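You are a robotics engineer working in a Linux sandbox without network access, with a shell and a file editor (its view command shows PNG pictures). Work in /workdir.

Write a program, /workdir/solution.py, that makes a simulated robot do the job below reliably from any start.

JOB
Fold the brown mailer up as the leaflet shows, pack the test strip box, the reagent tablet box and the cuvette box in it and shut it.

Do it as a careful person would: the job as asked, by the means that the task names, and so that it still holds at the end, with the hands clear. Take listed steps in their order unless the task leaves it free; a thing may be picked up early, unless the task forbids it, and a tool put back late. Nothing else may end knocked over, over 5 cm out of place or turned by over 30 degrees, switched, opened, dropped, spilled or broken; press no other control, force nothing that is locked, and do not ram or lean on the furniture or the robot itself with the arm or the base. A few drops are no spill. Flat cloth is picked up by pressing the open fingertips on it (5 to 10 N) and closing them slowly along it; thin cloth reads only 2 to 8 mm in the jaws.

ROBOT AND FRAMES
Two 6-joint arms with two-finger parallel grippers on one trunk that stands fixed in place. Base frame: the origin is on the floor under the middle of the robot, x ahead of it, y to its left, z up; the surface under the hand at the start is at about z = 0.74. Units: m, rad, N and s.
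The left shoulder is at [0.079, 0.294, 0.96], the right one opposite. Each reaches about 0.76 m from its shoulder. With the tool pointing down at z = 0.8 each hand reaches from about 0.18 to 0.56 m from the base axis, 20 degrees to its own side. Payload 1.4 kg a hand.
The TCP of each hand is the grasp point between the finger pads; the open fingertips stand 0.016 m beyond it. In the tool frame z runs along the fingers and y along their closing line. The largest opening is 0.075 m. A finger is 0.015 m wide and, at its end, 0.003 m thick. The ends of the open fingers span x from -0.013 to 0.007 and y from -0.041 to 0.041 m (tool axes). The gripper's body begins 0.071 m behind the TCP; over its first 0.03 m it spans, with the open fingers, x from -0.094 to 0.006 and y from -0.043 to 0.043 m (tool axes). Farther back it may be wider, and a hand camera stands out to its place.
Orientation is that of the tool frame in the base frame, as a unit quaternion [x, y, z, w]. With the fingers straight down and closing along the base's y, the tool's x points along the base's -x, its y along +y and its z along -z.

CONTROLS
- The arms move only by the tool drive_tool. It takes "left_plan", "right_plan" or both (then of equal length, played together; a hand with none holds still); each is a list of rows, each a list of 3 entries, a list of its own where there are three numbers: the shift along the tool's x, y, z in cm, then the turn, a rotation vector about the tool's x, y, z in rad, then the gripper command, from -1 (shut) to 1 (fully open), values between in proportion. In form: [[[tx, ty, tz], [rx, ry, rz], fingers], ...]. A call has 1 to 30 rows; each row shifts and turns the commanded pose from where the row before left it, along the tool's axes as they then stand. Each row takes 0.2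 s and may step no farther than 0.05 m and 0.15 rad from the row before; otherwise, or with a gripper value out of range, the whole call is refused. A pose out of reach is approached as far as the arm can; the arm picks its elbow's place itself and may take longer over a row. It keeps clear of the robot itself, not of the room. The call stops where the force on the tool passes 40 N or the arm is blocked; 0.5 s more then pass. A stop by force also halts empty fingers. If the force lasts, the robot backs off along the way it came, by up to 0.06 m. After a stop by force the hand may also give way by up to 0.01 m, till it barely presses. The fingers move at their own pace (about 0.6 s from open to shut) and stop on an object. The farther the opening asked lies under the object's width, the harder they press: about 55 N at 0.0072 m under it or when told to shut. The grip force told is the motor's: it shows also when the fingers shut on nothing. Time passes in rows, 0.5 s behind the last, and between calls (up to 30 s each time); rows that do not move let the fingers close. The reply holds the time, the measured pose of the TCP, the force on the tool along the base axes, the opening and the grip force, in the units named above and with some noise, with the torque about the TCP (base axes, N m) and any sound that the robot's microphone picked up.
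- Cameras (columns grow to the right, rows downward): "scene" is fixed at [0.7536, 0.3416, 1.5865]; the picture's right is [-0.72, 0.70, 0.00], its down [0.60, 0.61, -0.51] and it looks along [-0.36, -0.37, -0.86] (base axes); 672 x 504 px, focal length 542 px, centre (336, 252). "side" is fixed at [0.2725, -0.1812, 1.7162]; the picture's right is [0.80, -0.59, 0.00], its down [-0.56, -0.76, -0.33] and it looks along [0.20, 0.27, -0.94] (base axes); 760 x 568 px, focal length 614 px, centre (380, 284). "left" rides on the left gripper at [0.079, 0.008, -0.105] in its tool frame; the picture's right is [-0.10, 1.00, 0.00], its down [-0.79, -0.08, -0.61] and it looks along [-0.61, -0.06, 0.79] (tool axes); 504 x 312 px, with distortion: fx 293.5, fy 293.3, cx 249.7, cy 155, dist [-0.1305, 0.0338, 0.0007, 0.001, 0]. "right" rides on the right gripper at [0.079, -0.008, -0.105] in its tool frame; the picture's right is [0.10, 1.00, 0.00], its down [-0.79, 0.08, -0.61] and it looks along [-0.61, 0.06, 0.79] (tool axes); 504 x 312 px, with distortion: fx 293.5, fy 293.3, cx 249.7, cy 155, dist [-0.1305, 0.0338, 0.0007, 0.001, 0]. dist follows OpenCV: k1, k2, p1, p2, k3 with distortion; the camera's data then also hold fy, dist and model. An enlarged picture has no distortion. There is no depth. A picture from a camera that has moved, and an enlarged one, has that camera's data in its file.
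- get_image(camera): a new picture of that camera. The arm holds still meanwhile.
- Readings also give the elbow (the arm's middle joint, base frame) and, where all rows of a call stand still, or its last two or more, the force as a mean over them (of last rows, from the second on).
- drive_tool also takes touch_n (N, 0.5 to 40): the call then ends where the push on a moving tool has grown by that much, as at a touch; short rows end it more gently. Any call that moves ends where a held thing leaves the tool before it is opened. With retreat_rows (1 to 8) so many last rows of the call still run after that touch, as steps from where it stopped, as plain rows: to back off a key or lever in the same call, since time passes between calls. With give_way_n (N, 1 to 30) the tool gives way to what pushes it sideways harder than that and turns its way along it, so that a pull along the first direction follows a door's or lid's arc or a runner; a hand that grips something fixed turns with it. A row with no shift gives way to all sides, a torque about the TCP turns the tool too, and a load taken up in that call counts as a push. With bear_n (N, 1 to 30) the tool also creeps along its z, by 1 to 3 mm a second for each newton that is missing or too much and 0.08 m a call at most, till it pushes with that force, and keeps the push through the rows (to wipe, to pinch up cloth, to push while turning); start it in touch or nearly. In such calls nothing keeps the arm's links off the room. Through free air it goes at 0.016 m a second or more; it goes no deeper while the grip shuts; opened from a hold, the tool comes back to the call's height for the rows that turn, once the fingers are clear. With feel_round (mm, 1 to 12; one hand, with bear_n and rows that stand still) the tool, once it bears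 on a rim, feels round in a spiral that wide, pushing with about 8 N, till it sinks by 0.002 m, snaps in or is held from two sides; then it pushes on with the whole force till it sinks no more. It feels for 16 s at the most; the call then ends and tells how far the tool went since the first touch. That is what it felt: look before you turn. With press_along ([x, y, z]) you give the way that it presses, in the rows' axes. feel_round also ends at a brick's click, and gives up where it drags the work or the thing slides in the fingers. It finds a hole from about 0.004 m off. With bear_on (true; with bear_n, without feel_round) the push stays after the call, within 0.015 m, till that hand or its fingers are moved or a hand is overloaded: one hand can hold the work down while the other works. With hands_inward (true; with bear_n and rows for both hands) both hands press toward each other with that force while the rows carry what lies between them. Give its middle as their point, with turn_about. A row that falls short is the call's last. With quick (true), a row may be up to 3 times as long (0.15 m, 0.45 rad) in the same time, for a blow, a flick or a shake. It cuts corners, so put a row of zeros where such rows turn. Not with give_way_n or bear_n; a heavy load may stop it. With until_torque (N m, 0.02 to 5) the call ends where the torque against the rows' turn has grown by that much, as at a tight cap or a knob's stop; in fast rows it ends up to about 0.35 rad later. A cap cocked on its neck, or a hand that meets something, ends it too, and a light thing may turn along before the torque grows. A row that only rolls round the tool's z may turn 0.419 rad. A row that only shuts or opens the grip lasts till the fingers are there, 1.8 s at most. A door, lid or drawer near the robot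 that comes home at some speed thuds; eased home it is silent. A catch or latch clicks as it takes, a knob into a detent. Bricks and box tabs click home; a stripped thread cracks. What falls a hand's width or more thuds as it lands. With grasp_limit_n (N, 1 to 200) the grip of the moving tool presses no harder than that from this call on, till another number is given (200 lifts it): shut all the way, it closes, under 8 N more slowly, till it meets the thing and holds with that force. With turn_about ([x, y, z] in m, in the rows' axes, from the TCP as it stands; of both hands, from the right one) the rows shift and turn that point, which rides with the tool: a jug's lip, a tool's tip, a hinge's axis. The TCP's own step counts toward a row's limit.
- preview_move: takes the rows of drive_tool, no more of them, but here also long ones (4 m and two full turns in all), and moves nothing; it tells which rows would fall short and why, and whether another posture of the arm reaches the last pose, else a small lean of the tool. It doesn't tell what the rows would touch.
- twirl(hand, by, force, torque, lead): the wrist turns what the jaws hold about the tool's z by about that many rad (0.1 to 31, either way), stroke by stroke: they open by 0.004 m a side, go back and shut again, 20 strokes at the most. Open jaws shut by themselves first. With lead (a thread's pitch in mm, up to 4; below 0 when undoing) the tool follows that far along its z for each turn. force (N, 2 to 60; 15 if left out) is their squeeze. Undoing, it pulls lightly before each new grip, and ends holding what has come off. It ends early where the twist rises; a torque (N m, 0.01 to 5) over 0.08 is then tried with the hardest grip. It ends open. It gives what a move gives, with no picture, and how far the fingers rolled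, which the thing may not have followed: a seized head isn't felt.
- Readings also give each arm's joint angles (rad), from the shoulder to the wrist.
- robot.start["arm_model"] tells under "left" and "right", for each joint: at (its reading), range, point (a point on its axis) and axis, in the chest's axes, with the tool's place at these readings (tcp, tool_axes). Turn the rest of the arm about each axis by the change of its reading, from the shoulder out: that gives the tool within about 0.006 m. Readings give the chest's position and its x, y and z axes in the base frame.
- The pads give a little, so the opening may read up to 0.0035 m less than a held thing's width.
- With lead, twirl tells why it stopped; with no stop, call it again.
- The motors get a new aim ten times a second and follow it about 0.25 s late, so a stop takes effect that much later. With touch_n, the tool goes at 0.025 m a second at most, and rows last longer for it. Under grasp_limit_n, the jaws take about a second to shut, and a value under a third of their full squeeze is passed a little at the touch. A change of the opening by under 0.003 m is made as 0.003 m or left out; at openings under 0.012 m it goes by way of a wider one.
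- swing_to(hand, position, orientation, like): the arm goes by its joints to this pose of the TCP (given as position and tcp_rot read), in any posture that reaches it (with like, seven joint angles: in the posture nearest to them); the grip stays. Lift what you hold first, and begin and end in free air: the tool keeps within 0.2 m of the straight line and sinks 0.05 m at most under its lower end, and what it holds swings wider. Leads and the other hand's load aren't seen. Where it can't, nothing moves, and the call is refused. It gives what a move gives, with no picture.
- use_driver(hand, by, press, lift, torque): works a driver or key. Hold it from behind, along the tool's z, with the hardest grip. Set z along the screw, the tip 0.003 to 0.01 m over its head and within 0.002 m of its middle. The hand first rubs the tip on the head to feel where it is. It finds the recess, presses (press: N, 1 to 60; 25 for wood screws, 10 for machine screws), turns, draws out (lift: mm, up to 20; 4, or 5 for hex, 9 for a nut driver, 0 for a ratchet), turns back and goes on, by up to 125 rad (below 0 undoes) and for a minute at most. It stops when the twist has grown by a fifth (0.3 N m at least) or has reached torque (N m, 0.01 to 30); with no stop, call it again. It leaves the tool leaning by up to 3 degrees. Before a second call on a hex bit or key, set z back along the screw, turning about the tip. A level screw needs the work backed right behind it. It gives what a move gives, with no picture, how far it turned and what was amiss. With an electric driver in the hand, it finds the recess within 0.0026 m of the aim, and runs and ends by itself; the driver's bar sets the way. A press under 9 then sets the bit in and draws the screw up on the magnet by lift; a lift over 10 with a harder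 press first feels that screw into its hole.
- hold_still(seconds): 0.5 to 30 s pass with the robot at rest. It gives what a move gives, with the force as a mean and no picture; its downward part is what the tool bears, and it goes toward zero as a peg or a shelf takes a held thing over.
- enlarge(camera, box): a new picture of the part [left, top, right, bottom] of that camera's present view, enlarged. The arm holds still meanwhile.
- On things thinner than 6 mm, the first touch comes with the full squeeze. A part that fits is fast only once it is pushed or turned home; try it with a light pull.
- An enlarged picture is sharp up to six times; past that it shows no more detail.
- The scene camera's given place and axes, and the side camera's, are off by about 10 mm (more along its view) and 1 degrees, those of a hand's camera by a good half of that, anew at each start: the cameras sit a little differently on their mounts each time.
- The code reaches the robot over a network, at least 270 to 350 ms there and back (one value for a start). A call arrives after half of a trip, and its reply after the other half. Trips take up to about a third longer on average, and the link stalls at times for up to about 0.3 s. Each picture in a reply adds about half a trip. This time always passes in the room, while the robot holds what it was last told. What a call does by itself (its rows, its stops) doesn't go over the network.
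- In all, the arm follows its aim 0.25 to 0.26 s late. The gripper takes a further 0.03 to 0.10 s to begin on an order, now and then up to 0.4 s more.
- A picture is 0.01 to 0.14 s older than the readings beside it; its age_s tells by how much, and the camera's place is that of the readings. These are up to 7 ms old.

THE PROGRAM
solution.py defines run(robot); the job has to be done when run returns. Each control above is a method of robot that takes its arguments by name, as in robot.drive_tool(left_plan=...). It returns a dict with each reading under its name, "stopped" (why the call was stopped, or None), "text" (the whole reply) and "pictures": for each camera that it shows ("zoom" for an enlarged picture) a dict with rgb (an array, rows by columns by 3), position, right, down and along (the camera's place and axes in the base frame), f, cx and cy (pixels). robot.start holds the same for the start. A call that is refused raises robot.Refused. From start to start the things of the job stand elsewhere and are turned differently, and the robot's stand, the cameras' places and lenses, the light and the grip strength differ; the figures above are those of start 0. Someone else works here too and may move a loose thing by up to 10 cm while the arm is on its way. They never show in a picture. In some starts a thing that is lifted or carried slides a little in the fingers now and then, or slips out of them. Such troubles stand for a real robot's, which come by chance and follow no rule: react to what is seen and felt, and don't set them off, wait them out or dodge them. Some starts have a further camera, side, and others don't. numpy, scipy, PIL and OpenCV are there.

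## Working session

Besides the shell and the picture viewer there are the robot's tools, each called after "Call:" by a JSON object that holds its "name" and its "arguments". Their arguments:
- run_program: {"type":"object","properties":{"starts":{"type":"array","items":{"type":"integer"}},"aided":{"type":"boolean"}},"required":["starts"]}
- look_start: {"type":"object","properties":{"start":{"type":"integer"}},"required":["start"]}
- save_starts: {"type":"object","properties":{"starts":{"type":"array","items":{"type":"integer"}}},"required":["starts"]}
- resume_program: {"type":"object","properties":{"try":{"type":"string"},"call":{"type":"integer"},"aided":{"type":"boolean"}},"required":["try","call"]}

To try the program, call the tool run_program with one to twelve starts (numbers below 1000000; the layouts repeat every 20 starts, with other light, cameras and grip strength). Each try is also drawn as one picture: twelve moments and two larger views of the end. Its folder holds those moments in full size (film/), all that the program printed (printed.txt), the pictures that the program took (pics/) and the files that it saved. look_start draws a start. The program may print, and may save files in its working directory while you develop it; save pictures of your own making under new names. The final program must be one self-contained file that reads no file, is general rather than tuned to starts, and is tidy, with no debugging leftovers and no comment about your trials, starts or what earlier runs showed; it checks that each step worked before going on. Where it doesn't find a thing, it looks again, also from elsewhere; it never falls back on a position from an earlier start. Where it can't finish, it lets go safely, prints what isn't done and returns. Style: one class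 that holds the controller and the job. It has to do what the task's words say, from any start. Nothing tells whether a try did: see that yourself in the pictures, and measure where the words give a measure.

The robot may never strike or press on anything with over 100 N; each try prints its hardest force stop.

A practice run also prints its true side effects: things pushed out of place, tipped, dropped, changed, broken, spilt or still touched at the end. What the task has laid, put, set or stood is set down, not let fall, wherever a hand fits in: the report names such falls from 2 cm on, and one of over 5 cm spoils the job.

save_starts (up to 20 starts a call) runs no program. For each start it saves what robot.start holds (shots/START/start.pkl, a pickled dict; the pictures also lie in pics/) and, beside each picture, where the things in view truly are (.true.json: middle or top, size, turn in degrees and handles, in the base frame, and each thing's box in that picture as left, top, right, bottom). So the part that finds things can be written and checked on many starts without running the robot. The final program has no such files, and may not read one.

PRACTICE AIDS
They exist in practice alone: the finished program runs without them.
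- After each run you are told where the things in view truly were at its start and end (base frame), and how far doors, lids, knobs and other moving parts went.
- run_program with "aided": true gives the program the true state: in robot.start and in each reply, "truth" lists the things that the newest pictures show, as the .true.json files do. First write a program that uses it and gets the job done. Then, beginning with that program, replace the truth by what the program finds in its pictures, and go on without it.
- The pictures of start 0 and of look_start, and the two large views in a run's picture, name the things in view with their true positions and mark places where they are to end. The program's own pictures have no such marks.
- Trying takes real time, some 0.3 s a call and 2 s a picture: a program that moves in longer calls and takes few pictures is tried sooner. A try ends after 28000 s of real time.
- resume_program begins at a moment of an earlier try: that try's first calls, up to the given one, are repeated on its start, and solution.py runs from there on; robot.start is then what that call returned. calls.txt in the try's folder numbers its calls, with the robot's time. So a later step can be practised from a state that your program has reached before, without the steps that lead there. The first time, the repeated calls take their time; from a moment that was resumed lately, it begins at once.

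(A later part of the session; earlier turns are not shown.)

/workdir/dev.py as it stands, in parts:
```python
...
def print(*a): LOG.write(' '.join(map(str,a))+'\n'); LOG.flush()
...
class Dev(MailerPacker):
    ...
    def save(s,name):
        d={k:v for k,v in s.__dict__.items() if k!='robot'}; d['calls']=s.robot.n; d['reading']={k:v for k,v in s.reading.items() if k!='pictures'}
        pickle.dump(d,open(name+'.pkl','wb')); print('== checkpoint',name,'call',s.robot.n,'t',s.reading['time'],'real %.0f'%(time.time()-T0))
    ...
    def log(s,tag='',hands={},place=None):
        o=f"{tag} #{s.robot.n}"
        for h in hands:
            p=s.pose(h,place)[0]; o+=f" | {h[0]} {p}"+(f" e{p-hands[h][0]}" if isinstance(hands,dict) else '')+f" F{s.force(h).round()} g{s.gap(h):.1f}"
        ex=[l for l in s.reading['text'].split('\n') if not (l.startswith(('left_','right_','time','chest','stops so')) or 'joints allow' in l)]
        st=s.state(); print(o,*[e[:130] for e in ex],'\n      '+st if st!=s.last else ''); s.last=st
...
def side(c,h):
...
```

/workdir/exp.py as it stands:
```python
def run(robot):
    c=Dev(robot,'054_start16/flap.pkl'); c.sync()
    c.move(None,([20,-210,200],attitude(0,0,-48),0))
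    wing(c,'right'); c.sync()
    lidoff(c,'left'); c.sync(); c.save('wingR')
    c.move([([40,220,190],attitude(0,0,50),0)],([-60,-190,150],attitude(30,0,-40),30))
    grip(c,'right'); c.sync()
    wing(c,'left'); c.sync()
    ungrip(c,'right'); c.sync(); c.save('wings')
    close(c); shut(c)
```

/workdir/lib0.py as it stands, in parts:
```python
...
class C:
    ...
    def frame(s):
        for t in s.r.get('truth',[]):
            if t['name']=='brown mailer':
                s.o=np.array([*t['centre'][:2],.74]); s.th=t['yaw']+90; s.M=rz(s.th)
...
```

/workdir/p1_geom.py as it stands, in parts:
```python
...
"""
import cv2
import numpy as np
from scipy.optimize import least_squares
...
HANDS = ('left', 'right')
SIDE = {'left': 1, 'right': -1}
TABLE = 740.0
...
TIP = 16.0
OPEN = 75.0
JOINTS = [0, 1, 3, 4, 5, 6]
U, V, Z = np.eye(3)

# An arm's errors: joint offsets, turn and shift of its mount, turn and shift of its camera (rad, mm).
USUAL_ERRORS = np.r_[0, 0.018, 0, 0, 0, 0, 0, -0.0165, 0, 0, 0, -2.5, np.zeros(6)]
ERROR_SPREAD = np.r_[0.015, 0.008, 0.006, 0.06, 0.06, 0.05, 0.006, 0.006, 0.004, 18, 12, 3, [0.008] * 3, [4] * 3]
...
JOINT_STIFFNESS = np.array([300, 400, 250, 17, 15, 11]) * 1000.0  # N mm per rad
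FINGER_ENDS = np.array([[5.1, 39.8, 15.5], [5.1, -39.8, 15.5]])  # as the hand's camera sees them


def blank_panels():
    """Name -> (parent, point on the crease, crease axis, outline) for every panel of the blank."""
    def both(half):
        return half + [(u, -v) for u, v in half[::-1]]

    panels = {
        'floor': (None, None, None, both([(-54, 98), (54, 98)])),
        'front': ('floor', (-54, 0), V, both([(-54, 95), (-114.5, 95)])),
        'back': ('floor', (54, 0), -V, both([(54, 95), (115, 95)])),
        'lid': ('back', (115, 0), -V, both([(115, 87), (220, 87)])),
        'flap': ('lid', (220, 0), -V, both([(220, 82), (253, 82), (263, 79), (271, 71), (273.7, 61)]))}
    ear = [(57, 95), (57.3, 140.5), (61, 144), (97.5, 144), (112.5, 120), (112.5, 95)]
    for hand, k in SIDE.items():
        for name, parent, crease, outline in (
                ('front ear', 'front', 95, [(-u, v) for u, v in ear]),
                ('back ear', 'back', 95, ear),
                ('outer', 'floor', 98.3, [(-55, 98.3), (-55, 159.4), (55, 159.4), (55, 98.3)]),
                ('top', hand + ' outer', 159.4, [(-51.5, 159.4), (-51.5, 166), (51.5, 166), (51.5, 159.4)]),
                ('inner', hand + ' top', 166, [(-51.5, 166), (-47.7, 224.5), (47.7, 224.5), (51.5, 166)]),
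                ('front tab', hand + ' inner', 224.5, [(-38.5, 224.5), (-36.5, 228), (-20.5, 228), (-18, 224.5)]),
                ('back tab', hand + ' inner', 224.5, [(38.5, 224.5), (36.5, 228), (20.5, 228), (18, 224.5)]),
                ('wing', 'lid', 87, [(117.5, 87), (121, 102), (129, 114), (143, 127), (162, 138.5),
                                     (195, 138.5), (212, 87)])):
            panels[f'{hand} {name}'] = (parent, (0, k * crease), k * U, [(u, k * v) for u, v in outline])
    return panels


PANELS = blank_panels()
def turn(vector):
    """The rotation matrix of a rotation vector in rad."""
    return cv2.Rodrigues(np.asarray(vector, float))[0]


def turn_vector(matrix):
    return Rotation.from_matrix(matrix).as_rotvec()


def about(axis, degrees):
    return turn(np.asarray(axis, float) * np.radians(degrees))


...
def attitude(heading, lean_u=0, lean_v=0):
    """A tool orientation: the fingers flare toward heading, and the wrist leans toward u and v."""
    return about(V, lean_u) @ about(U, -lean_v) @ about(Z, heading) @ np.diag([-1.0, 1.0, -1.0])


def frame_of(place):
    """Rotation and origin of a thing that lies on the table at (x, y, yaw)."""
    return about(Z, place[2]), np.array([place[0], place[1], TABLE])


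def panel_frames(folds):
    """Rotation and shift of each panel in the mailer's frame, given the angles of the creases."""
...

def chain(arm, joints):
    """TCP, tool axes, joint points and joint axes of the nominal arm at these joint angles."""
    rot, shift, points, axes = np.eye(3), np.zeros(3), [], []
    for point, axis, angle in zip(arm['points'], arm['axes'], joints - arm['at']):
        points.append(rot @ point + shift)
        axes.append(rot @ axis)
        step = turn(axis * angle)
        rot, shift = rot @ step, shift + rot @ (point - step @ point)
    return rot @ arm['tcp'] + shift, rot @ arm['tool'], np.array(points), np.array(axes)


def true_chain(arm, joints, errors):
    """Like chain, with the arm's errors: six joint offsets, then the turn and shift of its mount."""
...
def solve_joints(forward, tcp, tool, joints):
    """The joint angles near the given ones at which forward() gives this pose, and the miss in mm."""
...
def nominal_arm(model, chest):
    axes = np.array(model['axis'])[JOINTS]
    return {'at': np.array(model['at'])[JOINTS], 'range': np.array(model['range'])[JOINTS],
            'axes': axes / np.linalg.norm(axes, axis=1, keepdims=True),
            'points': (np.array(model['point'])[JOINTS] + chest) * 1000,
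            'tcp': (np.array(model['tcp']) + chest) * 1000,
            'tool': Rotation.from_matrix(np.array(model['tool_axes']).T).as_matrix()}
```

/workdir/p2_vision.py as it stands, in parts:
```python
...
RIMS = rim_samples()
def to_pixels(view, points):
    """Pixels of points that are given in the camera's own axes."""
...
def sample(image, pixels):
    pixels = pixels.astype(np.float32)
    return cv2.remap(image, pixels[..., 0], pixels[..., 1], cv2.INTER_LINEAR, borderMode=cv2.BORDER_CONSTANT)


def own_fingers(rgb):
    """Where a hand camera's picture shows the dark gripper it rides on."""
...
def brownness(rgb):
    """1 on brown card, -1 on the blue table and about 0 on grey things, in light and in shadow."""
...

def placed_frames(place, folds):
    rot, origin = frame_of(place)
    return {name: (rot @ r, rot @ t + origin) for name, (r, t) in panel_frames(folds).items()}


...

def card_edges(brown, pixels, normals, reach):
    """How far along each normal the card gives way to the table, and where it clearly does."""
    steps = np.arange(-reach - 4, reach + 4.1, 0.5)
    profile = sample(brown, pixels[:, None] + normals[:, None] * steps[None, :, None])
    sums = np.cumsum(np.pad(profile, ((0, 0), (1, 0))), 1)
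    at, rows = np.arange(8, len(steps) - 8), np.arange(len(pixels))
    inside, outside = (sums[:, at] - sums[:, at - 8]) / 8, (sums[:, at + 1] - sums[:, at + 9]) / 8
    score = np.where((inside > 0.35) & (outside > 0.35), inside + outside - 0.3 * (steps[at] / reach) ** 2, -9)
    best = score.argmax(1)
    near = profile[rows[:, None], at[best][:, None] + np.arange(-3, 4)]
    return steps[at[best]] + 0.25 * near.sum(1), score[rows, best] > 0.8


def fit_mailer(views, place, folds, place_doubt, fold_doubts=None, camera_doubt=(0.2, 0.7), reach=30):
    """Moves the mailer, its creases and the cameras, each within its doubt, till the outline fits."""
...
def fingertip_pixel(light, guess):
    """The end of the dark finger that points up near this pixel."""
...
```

View /workdir/v/s.png

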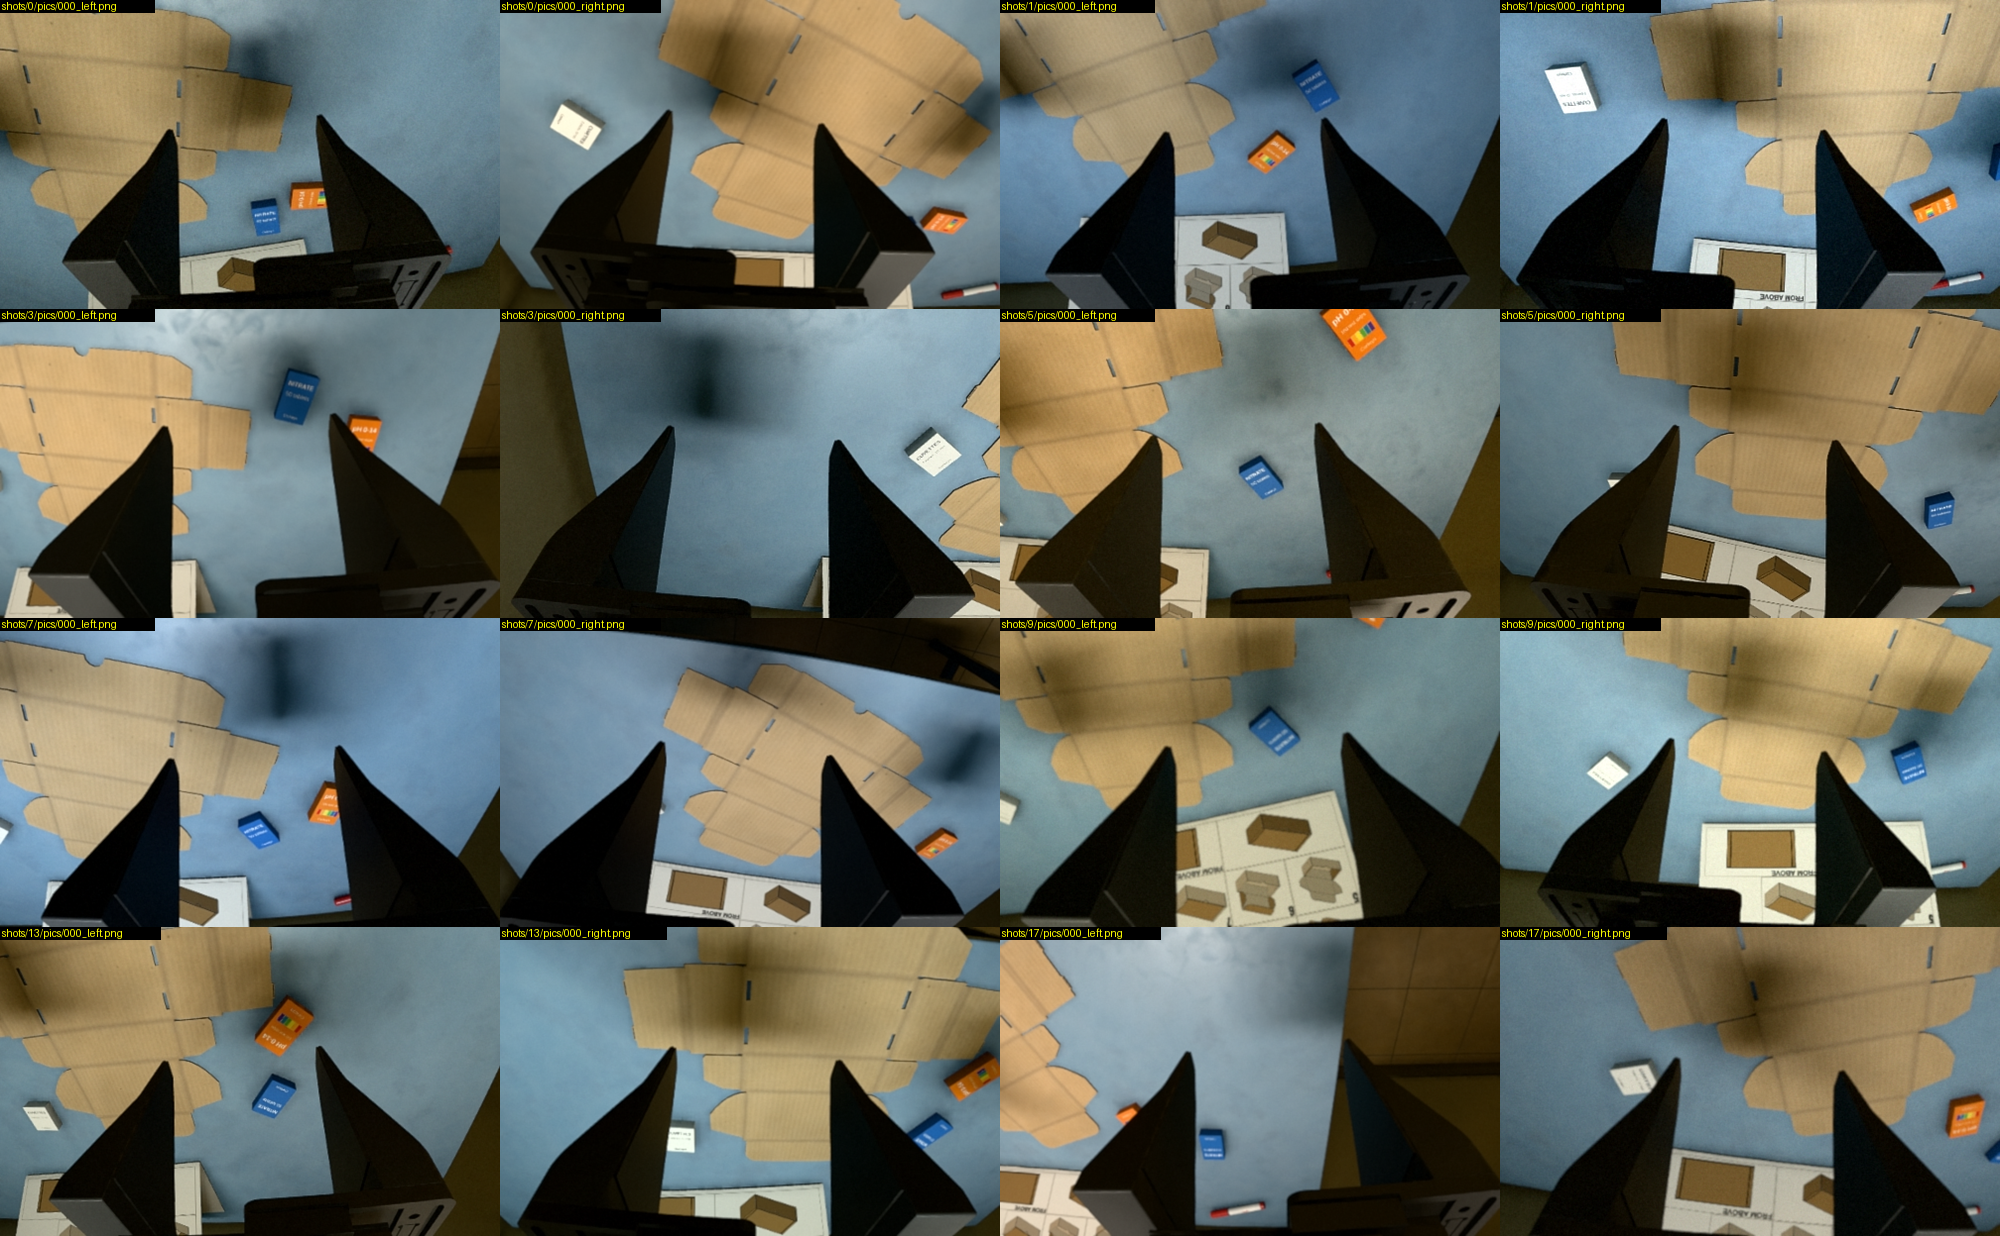

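```bash
cd /workdir; cat > t.py <<'E'
import pickle,json,glob,numpy as np,cv2
exec(open('p1_geom.py').read()); exec(open('p2_vision.py').read())
import PIL.Image as I, PIL.ImageDraw as D
np.set_printoptions(precision=2,suppress=True,linewidth=200)
im=I.new('RGB',(1400,700),'black'); d=D.Draw(im); col={'test strip box':'orange','reagent tablet box':(60,90,255),'cuvette box':'white','table':(0,170,170),'card':(120,80,30)}
for n in range(20):
    s=pickle.load(open(f'shots/{n}/start.pkl','rb'))
    for c in ('left','right'):
        rgb=s['pictures'][c]['rgb']; T=json.load(open(f'shots/{n}/pics/000_{c}.true.json')); T=T if isinstance(T,list) else T['things']
        hid=own_fingers(rgb); br=brownness(rgb); L=np.log(cv2.GaussianBlur(rgb.astype(np.float32),(0,0),1)+8)
        tm=(br<-.5)&~hid; tab=np.median(L[tm],0); X=L-tab
        def dot(P,k,m):
            P=P[np.random.randint(len(P),size=m)]
            for p in P:
                x=350+170*(p[0]-p[2]); y=350-400*(p[1]-(p[0]+p[2])/2); d.ellipse([x-1,y-1,x+1,y+1],fill=col[k])
                x=1050+170*(p[0]-p[2]); y=300-200*(p.mean()); d.ellipse([x-1,y-1,x+1,y+1],fill=col[k])
        dot(X[tm],'table',120)
        if ((br>.5)&~hid).sum()>5000: dot(X[(br>.5)&~hid],'card',120)
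        for t in T:
            if t['name'] in col and 'box' in t:
                l,tp,r,b=t['box']; cx,cy=(l+r)//2,(tp+b)//2; w=(r-l)//5; h=(b-tp)//5
                P=X[cy-h:cy+h,cx-w:cx+w][~hid[cy-h:cy+h,cx-w:cx+w]]
                if len(P)>30 and w>4 and h>4: dot(P,t['name'],25)
for k in range(-2,3):
    d.line([350+170*k,0,350+170*k,700],fill=(50,50,50)); d.line([1050+170*k,0,1050+170*k,700],fill=(50,50,50)); d.line([0,350+100*k,700,350+100*k],fill=(50,50,50)); d.line([700,300+100*k,1400,300+100*k],fill=(50,50,50))
im.save('v/s.png')
E
python3 t.py
```

```text
(no output)
```

View /workdir/v/s.png

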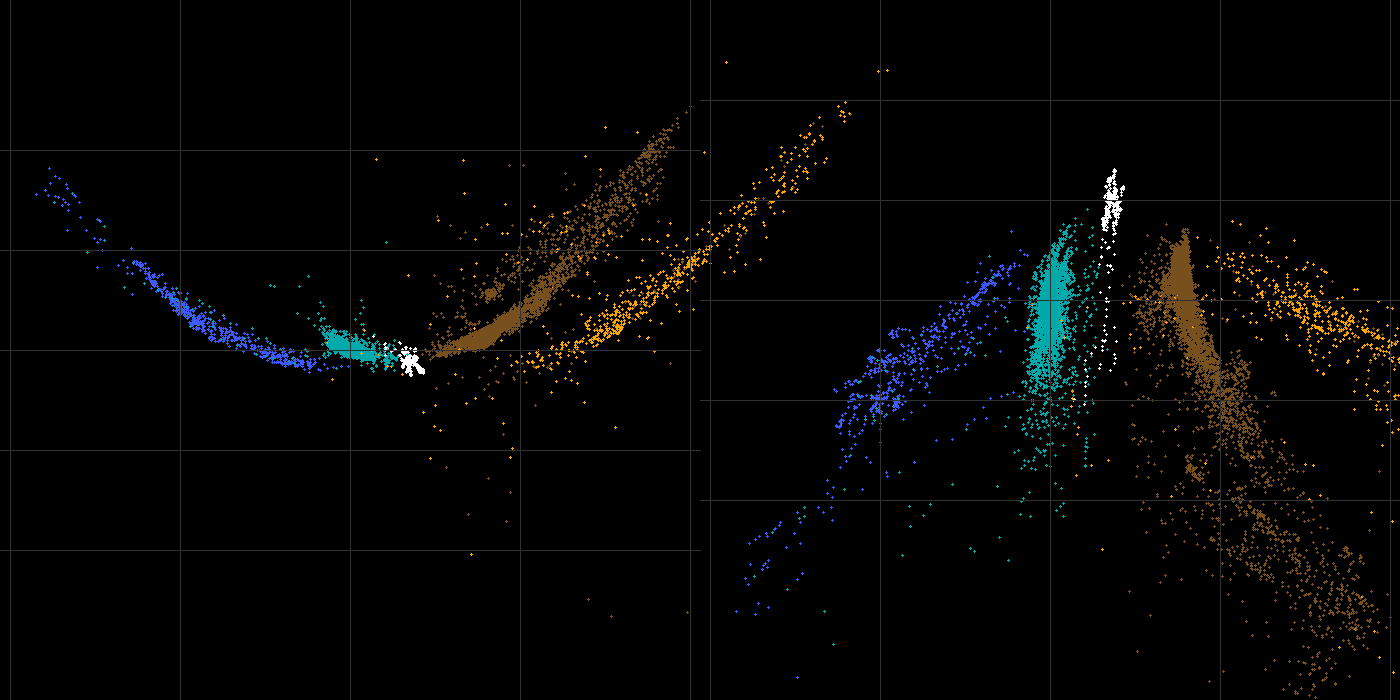

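```bash
cd /workdir; mkdir -p old; cp p1_geom.py p2_vision.py p3_ctrl.py p4_job.py dev.py exp.py old/
python3 - <<'E'
s=open('p1_geom.py').read()
s=s.replace('''# An arm's errors''','''BOXES = {'test strip box': (70, 42, 17), 'reagent tablet box': (66, 40, 18), 'cuvette box': (56, 44, 17)}
ROBOT_FRONT = 185.0  # the hands stay ahead of this x, clear of the robot's frame

# An arm's errors''').replace("U, V, Z = np.eye(3)\n\nBOXES","U, V, Z = np.eye(3)\nOTHER = {'left': 'right', 'right': 'left'}\nBOXES")
s=s.replace('''# as the hand's camera sees them
''','''# as the hand's camera sees them
HAND_CORNERS = np.array([(x, k * y, z) for k in (1, -1) for x, y, z in (
    (-94, 55, -58), (100, 20, -116), (100, 20, -150), (-44, 60, -200))], float)  # from the fingertips
''')
s=s.replace('''def frame_of(place):''','''def stance(hand, tip, angles, opening=None, push=None):
    """A station as given for the left hand, and its mirror image for the right one."""
    mirror = np.array([1, SIDE[hand], 1])
    return (mirror * tip, attitude(*np.multiply(angles, [SIDE[hand], 1, SIDE[hand]])), opening,
            None if push is None else mirror * push)


def shifted(station, shift):
    return (station[0] + shift, *station[1:3])


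def backed(station, distance):
    return shifted(station, -distance * station[1][:, 2])


def closing_line(tool, toward):
    """The direction from the middle of the jaws to the finger that lies toward this side."""
    return tool[:, 1] * np.sign(tool[:, 1] @ toward)


def frame_of(place):''')
s=s.replace('''def chain(arm, joints):''','''def on_panel(name, point, folds):
    """Where a point of the flat blank is with these folds, and which way its panel's inside faces."""
    rot, shift = panel_frames(folds)[name]
    return rot @ point + shift, rot[:, 2]


def chain(arm, joints):''')
open('p1_geom.py','w').write(s)

s=open('p2_vision.py').read()
s=s.replace('''def placed_frames(place, folds):''','''def box_likeness(view, name):
    """1 where a view has the colour of this box and -1 where it has not, judged against the table."""
    logs = np.log(cv2.GaussianBlur(view['rgb'].astype(np.float32), (0, 0), 0.7) + 8)
    table = logs[view['brown'] < -0.5]
    logs -= np.median(table if len(table) > 200 else logs.reshape(-1, 3), 0)
    warmth, light = logs[..., 0] - logs[..., 2], logs.mean(2)
    if name == 'test strip box':
        likeness = (warmth + light - 1.2) / 0.15
    elif name == 'reagent tablet box':
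        likeness = (-warmth - 0.27) / 0.1
    else:
        likeness = np.min([(warmth - 0.19) / 0.08, (0.54 - warmth) / 0.08, (light + 0.3) / 0.1], 0)
    return np.clip(likeness, -1, 1) * (view['hidden'] == 0)


def from_above(view, image, xs, ys, height=0):
    """An image of a view's, laid out on a level grid this high over the table; 0 where unseen."""
    points = np.stack([*np.meshgrid(xs, ys, indexing='ij'), np.full((len(xs), len(ys)), TABLE + height)], -1)
    seen = (points.reshape(-1, 3) - view['eye']) @ view['rot'].T
    pixels = np.where(seen[:, 2:] > 20, to_pixels(view, seen), -9)
    return sample(image.astype(np.float32), pixels.reshape(len(xs), len(ys), 2))


def match_outline(chart, xs, ys, outlines, yaws, border=12):
    """The score (1 at best) and place at which a flat shape fills a chart's patch with a clear border."""
    step = xs[1] - xs[0]
    half = int((max(np.linalg.norm(outline, axis=1).max() for outline in outlines) + border) / step) + 2
    rows, cols = np.mgrid[-half:half + 1, -half:half + 1]
    best = -1, None
    for yaw in yaws:
        inside = np.zeros(rows.shape, np.uint8)
        for outline in outlines:
            corners = (np.array(outline) @ about(Z, yaw)[:2, :2].T / step + half)[:, ::-1]
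            cv2.fillConvexPoly(inside, np.round(corners * 16).astype(np.int32), 1, shift=4)
        ring = (inside == 0) & (cv2.distanceTransform(1 - inside, cv2.DIST_L2, 3) <= border / step)
        sector = np.round((np.degrees(np.arctan2(cols, rows)) - yaw) / 90) % 4
        filled, *around = (cv2.filter2D(chart, -1, (part / part.sum()).astype(np.float32),
                                        borderType=cv2.BORDER_CONSTANT)
                           for part in [inside] + [ring & (sector == k) for k in range(4)])
        score = filled / 2 - np.max(around, 0) / 4 - np.mean(around, 0) / 4
        row, col = np.unravel_index(score.argmax(), score.shape)
        if score[row, col] > best[0]:
            best = score[row, col], np.array([xs[row], ys[col], yaw], float)
    return best


def find_blank(views):
    xs, ys = np.arange(0, 900, 6.0), np.arange(-600, 600, 6.0)
    charts = np.array([from_above(view, view['brown'], xs, ys) for view in views])
    chart = (charts.sum(0) / (np.abs(charts).sum(0) + 0.2)).astype(np.float32)
    return match_outline(chart, xs, ys, [panel[3] for panel in PANELS.values()], range(-180, 180, 4), 24)


def find_box(view, name, middle, reach, floor=0):
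    """The score and place of a box that lies within reach (along x and y) of this middle."""
    length, width, height = BOXES[name]
    outline = [np.array([(1, 1), (1, -1), (-1, -1), (-1, 1)]) * [length / 2, width / 2]]
    likeness, level = box_likeness(view, name), floor + height * (0.8 if name == 'cuvette box' else 0.55)
    score, place = 0, np.r_[middle[:2], 0]
    for span, step, yaws in ((reach, 3.0, range(-90, 90, 10)), ((10, 10), 1.0, range(-8, 9, 2))):
        xs, ys = (np.arange(place[k] - span[k] - 52, place[k] + span[k] + 52, step) for k in (0, 1))
        score, place = match_outline(from_above(view, likeness, xs, ys, level), xs, ys, outline,
                                     place[2] + np.array(yaws))
    return score, place


def placed_frames(place, folds):''')
s=s.replace('''def card_edges(''','''def covered_card(views, place, folds):
    """How many more pixels of card than of table the mailer would cover in the views."""
    solids = [RIMS[name][2] @ rot.T + shift for name, (rot, shift) in placed_frames(place, folds).items()]
    corners, ends, total = np.concatenate(solids), np.cumsum([len(solid) for solid in solids])[:-1], 0
    for view in views:
        seen = (corners - view['eye']) @ view['rot'].T
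        pixels = np.clip(to_pixels(view, seen) * 8, -2e5, 2e5).astype(np.int32)
        brown = view['brown'][::2, ::2]
        mask = np.zeros(brown.shape, np.uint8)
        for panel, ahead in zip(np.split(pixels, ends), np.split(seen[:, 2] > 15, ends)):
            if ahead.sum() > 2:
                cv2.fillConvexPoly(mask, cv2.convexHull(panel[ahead]), 1, shift=4)
        total += 4 * brown[mask > 0].sum()
    return total


def rough_fit(views, place, folds, creases=()):
    """Tries the creases' angles and the place, one at a time, for what covers the card best."""
    def state(x):
        return place + x[:3], {**folds, **{name: folds.get(name, 0) + x[3 + k] for k, name in enumerate(creases)}}

    def score(x):
        return covered_card(views, *state(x)) - len(views) * (4 * np.abs(x[:3]).sum() + np.abs(x[3:]).sum())

    x = np.zeros(3 + len(creases))
    for step in (8, 4, 2):
        for k, unit in enumerate(np.eye(len(x))):
            if k < 3:
                changes = np.arange(-4, 5) * step * (0.4 if k == 2 else 1)
            else:
                now = folds.get(creases[k - 3], 0) + x[k]
                changes = np.r_[0, np.arange(-40, 125, 2 * step) - now]
            x = max((x + change * unit for change in changes), key=score)
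    return state(x)


def card_edges(''')
open('p2_vision.py','w').write(s)
E
cat > p3_ctrl.py <<'E'


class Trouble(Exception):
    """A step of the job could not be done."""


class Interrupted(Trouble):
    """A move did not go as planned; the step can be tried again."""


class MailerPacker:
    """The controller of both arms, and the job."""

    def __init__(self, robot):
        self.robot = robot
        self.reading = robot.start
        chest = np.array(robot.start['chest position'])
        self.arms = {hand: nominal_arm(robot.start['arm_model'][hand], chest) for hand in HANDS}
        self.errors = {hand: USUAL_ERRORS.copy() for hand in HANDS}
        self.aim = {hand: self.read_pose(hand) for hand in HANDS}
        self.opening = {hand: self.gap(hand) for hand in HANDS}
        self.place = None
        self.folds = dict.fromkeys(PANELS, 0.0)
        self.free = None
        self.boxes = {}
        self.packed = set()

    # ---- Where the hands are

    def read_pose(self, hand):
        return (np.array(self.reading[hand + '_position']) * 1000,
                Rotation.from_quat(self.reading[hand + '_tcp_rot']).as_matrix())

    def gap(self, hand):
        return self.reading[hand + '_finger_gap'] * 1000

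    def joints(self, hand):
        coarse = np.array(self.reading[hand + '_joint angles'])[JOINTS]
        return solve_joints(lambda q: chain(self.arms[hand], q), *self.read_pose(hand), coarse)[0]

    def pose(self, hand, place=None):
        """Where the middle between the fingertips truly is, and the attitude, in the mailer's frame."""
        tcp, tool = true_chain(self.arms[hand], self.joints(hand), self.errors[hand])[:2]
        rot, origin = frame_of(self.place if place is None else place)
        return rot.T @ (tcp + TIP * tool[:, 2] - origin), rot.T @ tool

    # ---- Moving

    def command_for(self, hand, tip, tool, push, joints, place):
        """The pose to command, and its joints, so that the fingertips stand at tip and exert push."""
        arm, errors = self.arms[hand], self.errors[hand]
        rot, origin = frame_of(place)
        tip, tool = rot @ tip + origin, rot @ tool
        joints = solve_joints(lambda q: true_chain(arm, q, errors), tip - TIP * tool[:, 2], tool, joints)[0]
        points, axes = true_chain(arm, joints, errors)[2:]
        give = (np.cross(axes, tip - points) @ (rot @ push[:3]) + axes @ (rot @ push[3:])) / JOINT_STIFFNESS
        return chain(arm, joints + give)[:2], joints

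    def can_reach(self, hand, station):
        """Whether a hand can take a station over the table, clear of the robot and of what stands behind."""
        arm, (tip, tool) = self.arms[hand], station[:2]
        joints, miss = solve_joints(lambda q: true_chain(arm, q, self.errors[hand]),
                                    tip + TABLE * Z - TIP * tool[:, 2], tool, self.joints(hand))
        margin = np.minimum(joints - arm['range'][:, 0], arm['range'][:, 1] - joints).min()
        x, y, _ = (tip + HAND_CORNERS @ tool.T).T
        return (miss < 1 and margin > 0.06 and joints[2] > 0.4 and x.min() > ROBOT_FRONT - 40
                and not ((x > self.free[1] + 20) & (np.abs(y) < 280)).any())

    def move(self, left=None, right=None, step=45, spin=8, place=None, **options):
        """Drives each hand through its stations, both in step with each other.

        A station is (tip, attitude[, opening[, push]]). step and spin limit a row, in mm and degrees.
        """
        place = self.place if place is None else place
        ways = {hand: [] if way is None else way if isinstance(way, list) else [way]
                for hand, way in zip(HANDS, (left, right))}
        joints, rows = {hand: self.joints(hand) for hand in HANDS}, {hand: [] for hand in HANDS}
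        for k in range(max(map(len, ways.values()))):
            ends = dict(self.aim)
            for hand in HANDS:
                if k < len(ways[hand]):
                    tip, tool, opening, push = (*ways[hand][k], None, None)[:4]
                    push = np.r_[[] if push is None else push, np.zeros(6)][:6]
                    ends[hand], joints[hand] = self.command_for(hand, np.array(tip, float), tool, push,
                                                                joints[hand], place)
                    self.opening[hand] = self.opening[hand] if opening is None else opening
            shifts = {h: ends[h][0] + TIP * ends[h][1][:, 2] - self.aim[h][0] - TIP * self.aim[h][1][:, 2]
                      for h in HANDS}
            turns = {h: turn_vector(self.aim[h][1].T @ ends[h][1]) for h in HANDS}
            count = int(np.ceil(max(0.5, *(np.linalg.norm(shifts[h]) / step for h in HANDS),
                                    *(np.degrees(np.linalg.norm(turns[h])) / spin for h in HANDS))))
            for hand in HANDS:
                for _ in range(count):
                    tcp, tool = self.aim[hand]
                    turned = tool @ turn(turns[hand] / count)
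                    shift = shifts[hand] / count + TIP * (tool[:, 2] - turned[:, 2])
                    rows[hand].append([(tool.T @ shift / 10).tolist(), (turns[hand] / count).tolist(),
                                       float(np.clip(2 * self.opening[hand] / OPEN - 1, -1, 1))])
                    self.aim[hand] = tcp + shift, turned
        for k in range(0, len(rows['left']), 30):
            self.reading = self.robot.drive_tool(left_plan=rows['left'][k:k + 30],
                                                 right_plan=rows['right'][k:k + 30], **options)
            if self.reading['stopped'] or 'out of reach' in self.reading['text']:
                self.aim = {hand: self.read_pose(hand) for hand in HANDS}
                raise Interrupted(self.reading['stopped'] or 'a pose was out of reach')

    def drive(self, hand, way, **options):
        self.move(**{hand: way}, **options)

    def follow(self, hand, stations, drift):
        """Drives through stations that shift by drift(), making up for what the hand gives way."""
        offset = np.zeros(3)
        for station in stations:
            self.drive(hand, (station[0] + drift() + offset, *station[1:]), step=8)
            offset += 0.7 * (station[0] + drift() - self.pose(hand)[0])
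            offset *= min(1, 22 / np.linalg.norm(offset))

    def rider(self, hand, point):
        """A function that tells how far a point that rides with this hand has gone since now."""
        tip, tool = self.pose(hand)
        arm = tool.T @ (np.array(point) - tip)

        def drift():
            tip_now, tool_now = self.pose(hand)
            return tip_now + tool_now @ arm - point
        return drift

    def wait(self, seconds):
        self.reading = self.robot.hold_still(seconds=seconds)

    def let_go(self):
        """Opens both grips a little and draws the hands back along their fingers."""
        ways = {}
        for hand in HANDS:
            here = (*self.pose(hand, BASE), min(self.gap(hand) + 14, OPEN))
            ways[hand] = [here] * 3 + [backed(here, np.clip(170 - here[0][2], 0, 90))]
        with contextlib.suppress(Interrupted):
            self.move(**ways, place=BASE, step=20, grasp_limit_n=200)

    def attempt(self, action, done, tries=3):
        """Repeats an action, which ends by looking at what it did, till its result is there."""
        reason = 'it did not take'
        for _ in range(tries):
            if done():
                return
            try:
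                action()
            except Interrupted as trouble:
                reason = str(trouble)
                self.let_go()
                self.survey()
        if not done():
            raise Trouble(reason)

    # ---- Seeing

    def view_of(self, name, picture):
        """A picture with its camera's true pose and the maps that the fits use."""
        view = {key: picture[key] for key in ('rgb', 'f', 'fy', 'cx', 'cy', 'dist') if key in picture}
        view['rot'] = Rotation.from_matrix([picture['right'], picture['down'], picture['along']]).as_matrix()
        view['eye'] = np.array(picture['position']) * 1000
        view['brown'] = brownness(view['rgb'])
        view['hidden'] = np.zeros(view['brown'].shape, np.uint8)
        view['depth'] = 900.0
        if name in HANDS:
            tcp, tool = self.read_pose(name)
            view.update(depth=145.0, joints=self.joints(name),
                        mount=(view['rot'] @ tool, tool.T @ (view['eye'] - tcp)))
            view['rot'], view['eye'] = self.hand_camera(name, view, self.errors[name])
            view['hidden'] = own_fingers(view['rgb']).astype(np.uint8)
            view['brown'][view['hidden'] > 0] = 0
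        return view

    def hand_camera(self, hand, view, errors):
        tcp, tool = true_chain(self.arms[hand], view['joints'], errors)[:2]
        return view['mount'][0] @ turn(-errors[12:15]) @ tool.T, tcp + tool @ (view['mount'][1] + errors[15:])

    def look(self, name):
        reply = self.robot.get_image(camera=name)
        self.reading = {**self.reading, **reply}
        return self.view_of(name, reply['pictures'][name])

    def look_from(self, postures, hands=HANDS, place=None):
        """Pictures by the hands' cameras from these postures."""
        views = []
        for posture in postures:
            self.move(**{hand: [stance(hand, *posture, OPEN)] * 2 for hand in hands}, place=place)
            views += [self.look(hand) for hand in hands]
        return views

    def solve_errors(self, shots):
        """Finds both arms' errors and the blank's place from hand pictures fitted to the flat blank."""
        start, ends = self.place.copy(), {}
        for hand in HANDS:
            views = [view for name, view, _, _ in shots if name == hand]
            light = np.percentile([view['rgb'].max(2) for view in views], 70, axis=0).astype(np.float32)
            rot, eye = views[0]['mount']
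            ends[hand] = views[0], [fingertip_pixel(light, guess)
                                    for guess in to_pixels(views[0], (FINGER_ENDS - eye) @ rot.T)]

        def state(z):
            return ({hand: USUAL_ERRORS + ERROR_SPREAD * z[18 * k:][:18] for k, hand in enumerate(HANDS)},
                    start + z[36:] * [30, 30, 5])

        def misses(z):
            errors, place = state(z)
            true_rot, true_origin = frame_of(place)
            out = [z]
            for hand, view, (seen_rot, seen_origin), weight in shots:
                back = seen_rot @ true_rot.T
                rot, eye = self.hand_camera(hand, view, errors[hand])
                rot, eye = rot @ back.T, back @ (eye - true_origin) + seen_origin
                out.append(weight @ np.r_[turn_vector(view['rot'] @ rot.T),
                                          view['rot'] @ (eye + view['depth'] * rot[2] - view['eye'])
                                          - view['depth'] * Z])
            for hand, (view, pixels) in ends.items():
                rot, eye = view['mount'][0] @ turn(-errors[hand][12:15]), view['mount'][1] + errors[hand][15:]
                out.append(2 * (to_pixels(view, (FINGER_ENDS - eye) @ rot.T) - pixels).ravel())
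            return np.concatenate(out)

        result = least_squares(misses, np.zeros(39), loss='soft_l1', f_scale=2, max_nfev=15)
        self.errors, self.place = state(result.x)
        return result.cost / len(shots)

    def calibrate(self):
        """Looks at the flat blank from several postures to learn where the hands truly are."""
        level = np.array([np.clip(self.place[0], 340, 380), self.place[1], 0])
        shots = []
        for posture in CALIBRATION:
            for hand, view in zip(HANDS, self.look_from([posture], place=level)):
                place = rough_fit([view], self.place, {})[0]
                fit = fit_mailer([view], place, {}, [1e-3] * 3, camera_doubt=(4.5, 15), reach=24)
                if fit and fit['count'] > 70:
                    spread = 2 * fit['spread'][3:, 3:] + np.diag([np.radians(0.1) ** 2] * 3 + [0.16] * 3)
                    shots.append((hand, fit['views'][0], frame_of(place),
                                  np.linalg.cholesky(np.linalg.inv(spread)).T))
        return (all(sum(shot[0] == hand for shot in shots) >= 4 for hand in HANDS)
                and self.solve_errors(shots) < 12)

    def measure_free_table(self, views):
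        """From which x to which the table is free for the blank."""
        xs, ys = np.arange(100, 900, 4.0), np.arange(-450, 450, 4.0)
        table = np.any([from_above(view, view['brown'], xs, ys) < -0.5 for view in views], 0)
        blank = np.zeros(table.shape, np.uint8)
        for name, (rot, shift) in placed_frames(self.place, {}).items():
            corners = ((RIMS[name][2] @ rot.T + shift)[:, :2] - [xs[0], ys[0]]) / 4
            cv2.fillConvexPoly(blank, cv2.convexHull(corners[:, ::-1].astype(np.int32)), 1)
        clear = (table | (cv2.dilate(blank, np.ones((7, 7))) > 0))[:, np.abs(ys) < 90].mean(1) > 0.5
        return xs[np.argmax(table.mean(1) > 0.15)], xs[np.argmax(~clear & (xs > self.place[0]))]

    def survey(self, expected=None, hands=HANDS):
        """Looks at the mailer to find its place and folds; expected names the creases just worked."""
        self.folds.update(expected or {})
        views = self.look_from(WATCH, hands)
        self.estimate(views, list(expected or {}))

    def estimate(self, views, creases):
        place, folds = rough_fit(views, self.place, self.folds, creases)
        doubts = {name: 2 for name in ('front', 'back', 'lid')} | {name: 8 for name in creases}
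        fit = fit_mailer(views, place, folds, [5, 5, 2], doubts, reach=10)
        if not fit:
            raise Trouble('the mailer is not where it was')
        self.place, self.folds = fit['place'], fit['folds']
E
python3 - <<'E'
s=open('/workdir/p1_geom.py').read()
s=s.replace('import cv2\n','import contextlib\nfrom functools import partial\n\nimport cv2\n',1)
s=s.replace('''ROBOT_FRONT =''','''BASE = np.zeros(3)  # the place of the robot's own frame
ROBOT_FRONT =''')
s=s.replace('''

def blank_panels():''','''
# Postures of the left hand for taking pictures: the fingertips' place, then heading and leans.
CALIBRATION = [((-40, 130, 160), (0, 0, 0)), ((0, 170, 70), (0, 0, 25)), ((110, 130, 60), (0, -20, 15)),
               ((30, 170, 80), (-90, 0, 0)), ((0, 125, 100), (45, 0, 10)), ((-50, 125, 70), (-20, -12, 0))]
WATCH = [((-30, 160, 170), (0, -10, 20)), ((10, 170, 170), (-90, -10, 10)), ((-40, 190, 110), (-45, 0, 15))]


def blank_panels():''',1)
open('/workdir/p1_geom.py','w').write(s)
E
cat > t.py <<'E'
import pickle,json,glob,time
for f in ('p1_geom','p2_vision','p3_ctrl'): exec(open(f+'.py').read())
np.set_printoptions(precision=1,suppress=True,linewidth=200)
class R: pass
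for n in range(20):
    r=R(); r.start=s=pickle.load(open(f'shots/{n}/start.pkl','rb')); c=MailerPacker(r); T={}
    for f in glob.glob(f'shots/{n}/pics/*.true.json'):
        d=json.load(open(f)); d=d if isinstance(d,list) else d['things']
        for t in d: T[t['name']]=t
    V={k:c.view_of(k,p) for k,p in s['pictures'].items() if k!='side'}
    tp=lambda t:np.array([t['centre'][0]*1000,t['centre'][1]*1000,t['yaw']+90])
    t0=time.time(); sc,pl=find_blank(list(V.values())); t1=time.time(); c.place=pl
    o=f"{n:2d} {sc:.2f} {pl-tp(T['brown mailer'])} {t1-t0:.1f}s free{np.array(c.measure_free_table(list(V.values())))}"
    for b in BOXES:
        o+=' |'
        for k,v in V.items():
            sc,pl=find_box(v,b,(450,0),(280,520)); d=pl-tp(T[b]); d[2]=(d[2]+90)%180-90
            o+=f' {sc:.2f}'+(f'({d[2]:.0f})' if np.hypot(*d[:2])<45 else 'X')
    print(o,'%.1f'%(time.time()-t1))
E
python3 t.py
```

```text
 0 0.47 [ 3. -5. -1.] 0.9s free[100. 712.] | 0.75(0) 0.64(-2) 0.40(2) | 0.79(1) 0.18X 0.53(3) | 0.84(2) 0.81(-2) 0.41X 4.0
 1 0.57 [ 9. 14. -4.] 0.9s free[100. 656.] | 0.88(2) 0.69(0) 0.85(0) | 0.59(4) 0.24X 0.70(2) | 0.61X 0.81(0) 0.31X 4.0
 2 0.38 [-6.  7.  3.] 1.0s free[100. 748.] | 0.88(-1) 0.73(3) 0.18X | 0.66(3) 0.20(-79) 0.52X | 0.40X 0.73(1) 0.33X 4.1
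 3 0.57 [ 4. -8. -3.] 0.9s free[240. 692.] | 0.77(-3) 0.18X 0.31(89) | 0.41(25) 0.35X 0.64(-3) | 0.63X 0.80(-3) 0.28X 4.1
 4 0.45 [-3. -2.  2.] 0.9s free[100. 712.] | 0.87(0) 0.69(0) 0.18X | 0.70(1) 0.33(-79) 0.53(3) | 0.75(-2) 0.37X 0.36X 4.0
 5 0.27 [ 104.   28. -124.] 0.9s free[224. 700.] | 0.74(-1) 0.18X 0.51(5) | 0.41(-21) 0.55(7) 0.63(-5) | 0.47(67) 0.41X 0.34X 4.1
 6 0.70 [ 0.  0. -3.] 0.9s free[100. 632.] | 0.72(-1) 0.26(-5) 0.64(-1) | 0.60(-1) 0.18X 0.18X | 0.86(-1) 0.57(1) 0.31X 4.0
 7 0.79 [5. 5. 1.] 0.9s free[100. 780.] | 0.71(2) 0.52(4) 0.42(0) | 0.67X 0.52X 0.56(-4) | 0.85(2) 0.34X 0.26X 4.0
 8 0.65 [8. 5. 1.] 0.9s free[180. 608.] | 0.13(-17) 0.17X 0.18X | 0.45(3) 0.47(-17) 0.27(-87) | 0.64(3) 0.30X 0.35X 3.9
 9 0.56 [ 3. 16. -1.] 0.9s free[112. 596.] | 0.59(-1) 0.18X 0.18X | 0.64(0) 0.69(0) 0.70(6) | 0.75(-2) 0.80(4) 0.35X 3.9
10 0.70 [-11.  12.   1.] 0.9s free[172. 668.] | 0.70(-2) 0.18X 0.80(0) | 0.44(11) 0.17X 0.33(-1) | 0.39X 0.37X 0.81X 3.8
11 0.73 [ 2. -4.  3.] 0.9s free[100. 708.] | 0.65(1) 0.24(-1) 0.64(7) | 0.61(-4) 0.46(-36) 0.43(4) | 0.66(1) 0.39X 0.66(9) 3.8
12 0.64 [ 4. -5. -1.] 0.9s free[100. 652.] | 0.82(1) 0.78(-3) 0.84(-3) | 0.71(1) 0.69X 0.61(-3) | 0.67(2) 0.43X 0.73X 3.8
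13 0.30 [ 96. -47. 128.] 0.9s free[208. 712.] | 0.75(0) 0.45(8) 0.79(0) | 0.64(-2) 0.45(-90) 0.62(2) | 0.74(0) 0.58(2) 0.88(-2) 3.8
14 0.61 [-5. -3. -2.] 0.9s free[152. 696.] | 0.73(1) 0.18X 0.76(-3) | 0.44(-2) 0.70X 0.41(-6) | 0.70(0) 0.51(4) 0.61(-2) 3.8
15 0.43 [-14.   4.  -2.] 0.9s free[100. 620.] | 0.63(0) 0.17X 0.18X | 0.40(82) 0.53(2) 0.47(0) | 0.55(0) 0.90(4) 0.40X 3.9
16 0.40 [10. 15. -1.] 0.9s free[100. 696.] | 0.76(1) 0.18X 0.47(1) | 0.52(8) 0.18X 0.18X | 0.41X 0.27X 0.32X 3.8
17 0.36 [ 9. 23.  0.] 0.9s free[196. 672.] | 0.69(-3) 0.62(3) 0.18X | 0.51(-2) 0.32X 0.51(-4) | 0.74(-1) 0.65(-1) 0.32X 3.8
18 0.75 [-13. -16.   1.] 0.9s free[172. 652.] | 0.81(2) 0.19(82) 0.72(-4) | 0.60(-4) 0.18X 0.75(-2) | 0.74(3) 0.91(-1) 0.39X 4.0
19 0.76 [-8.  7. -1.] 1.0s free[100. 592.] | 0.77(-1) 0.78(-3) 0.54(3) | 0.48(-1) 0.18X 0.18X | 0.92(1) 0.48(-3) 0.40X 4.2
```

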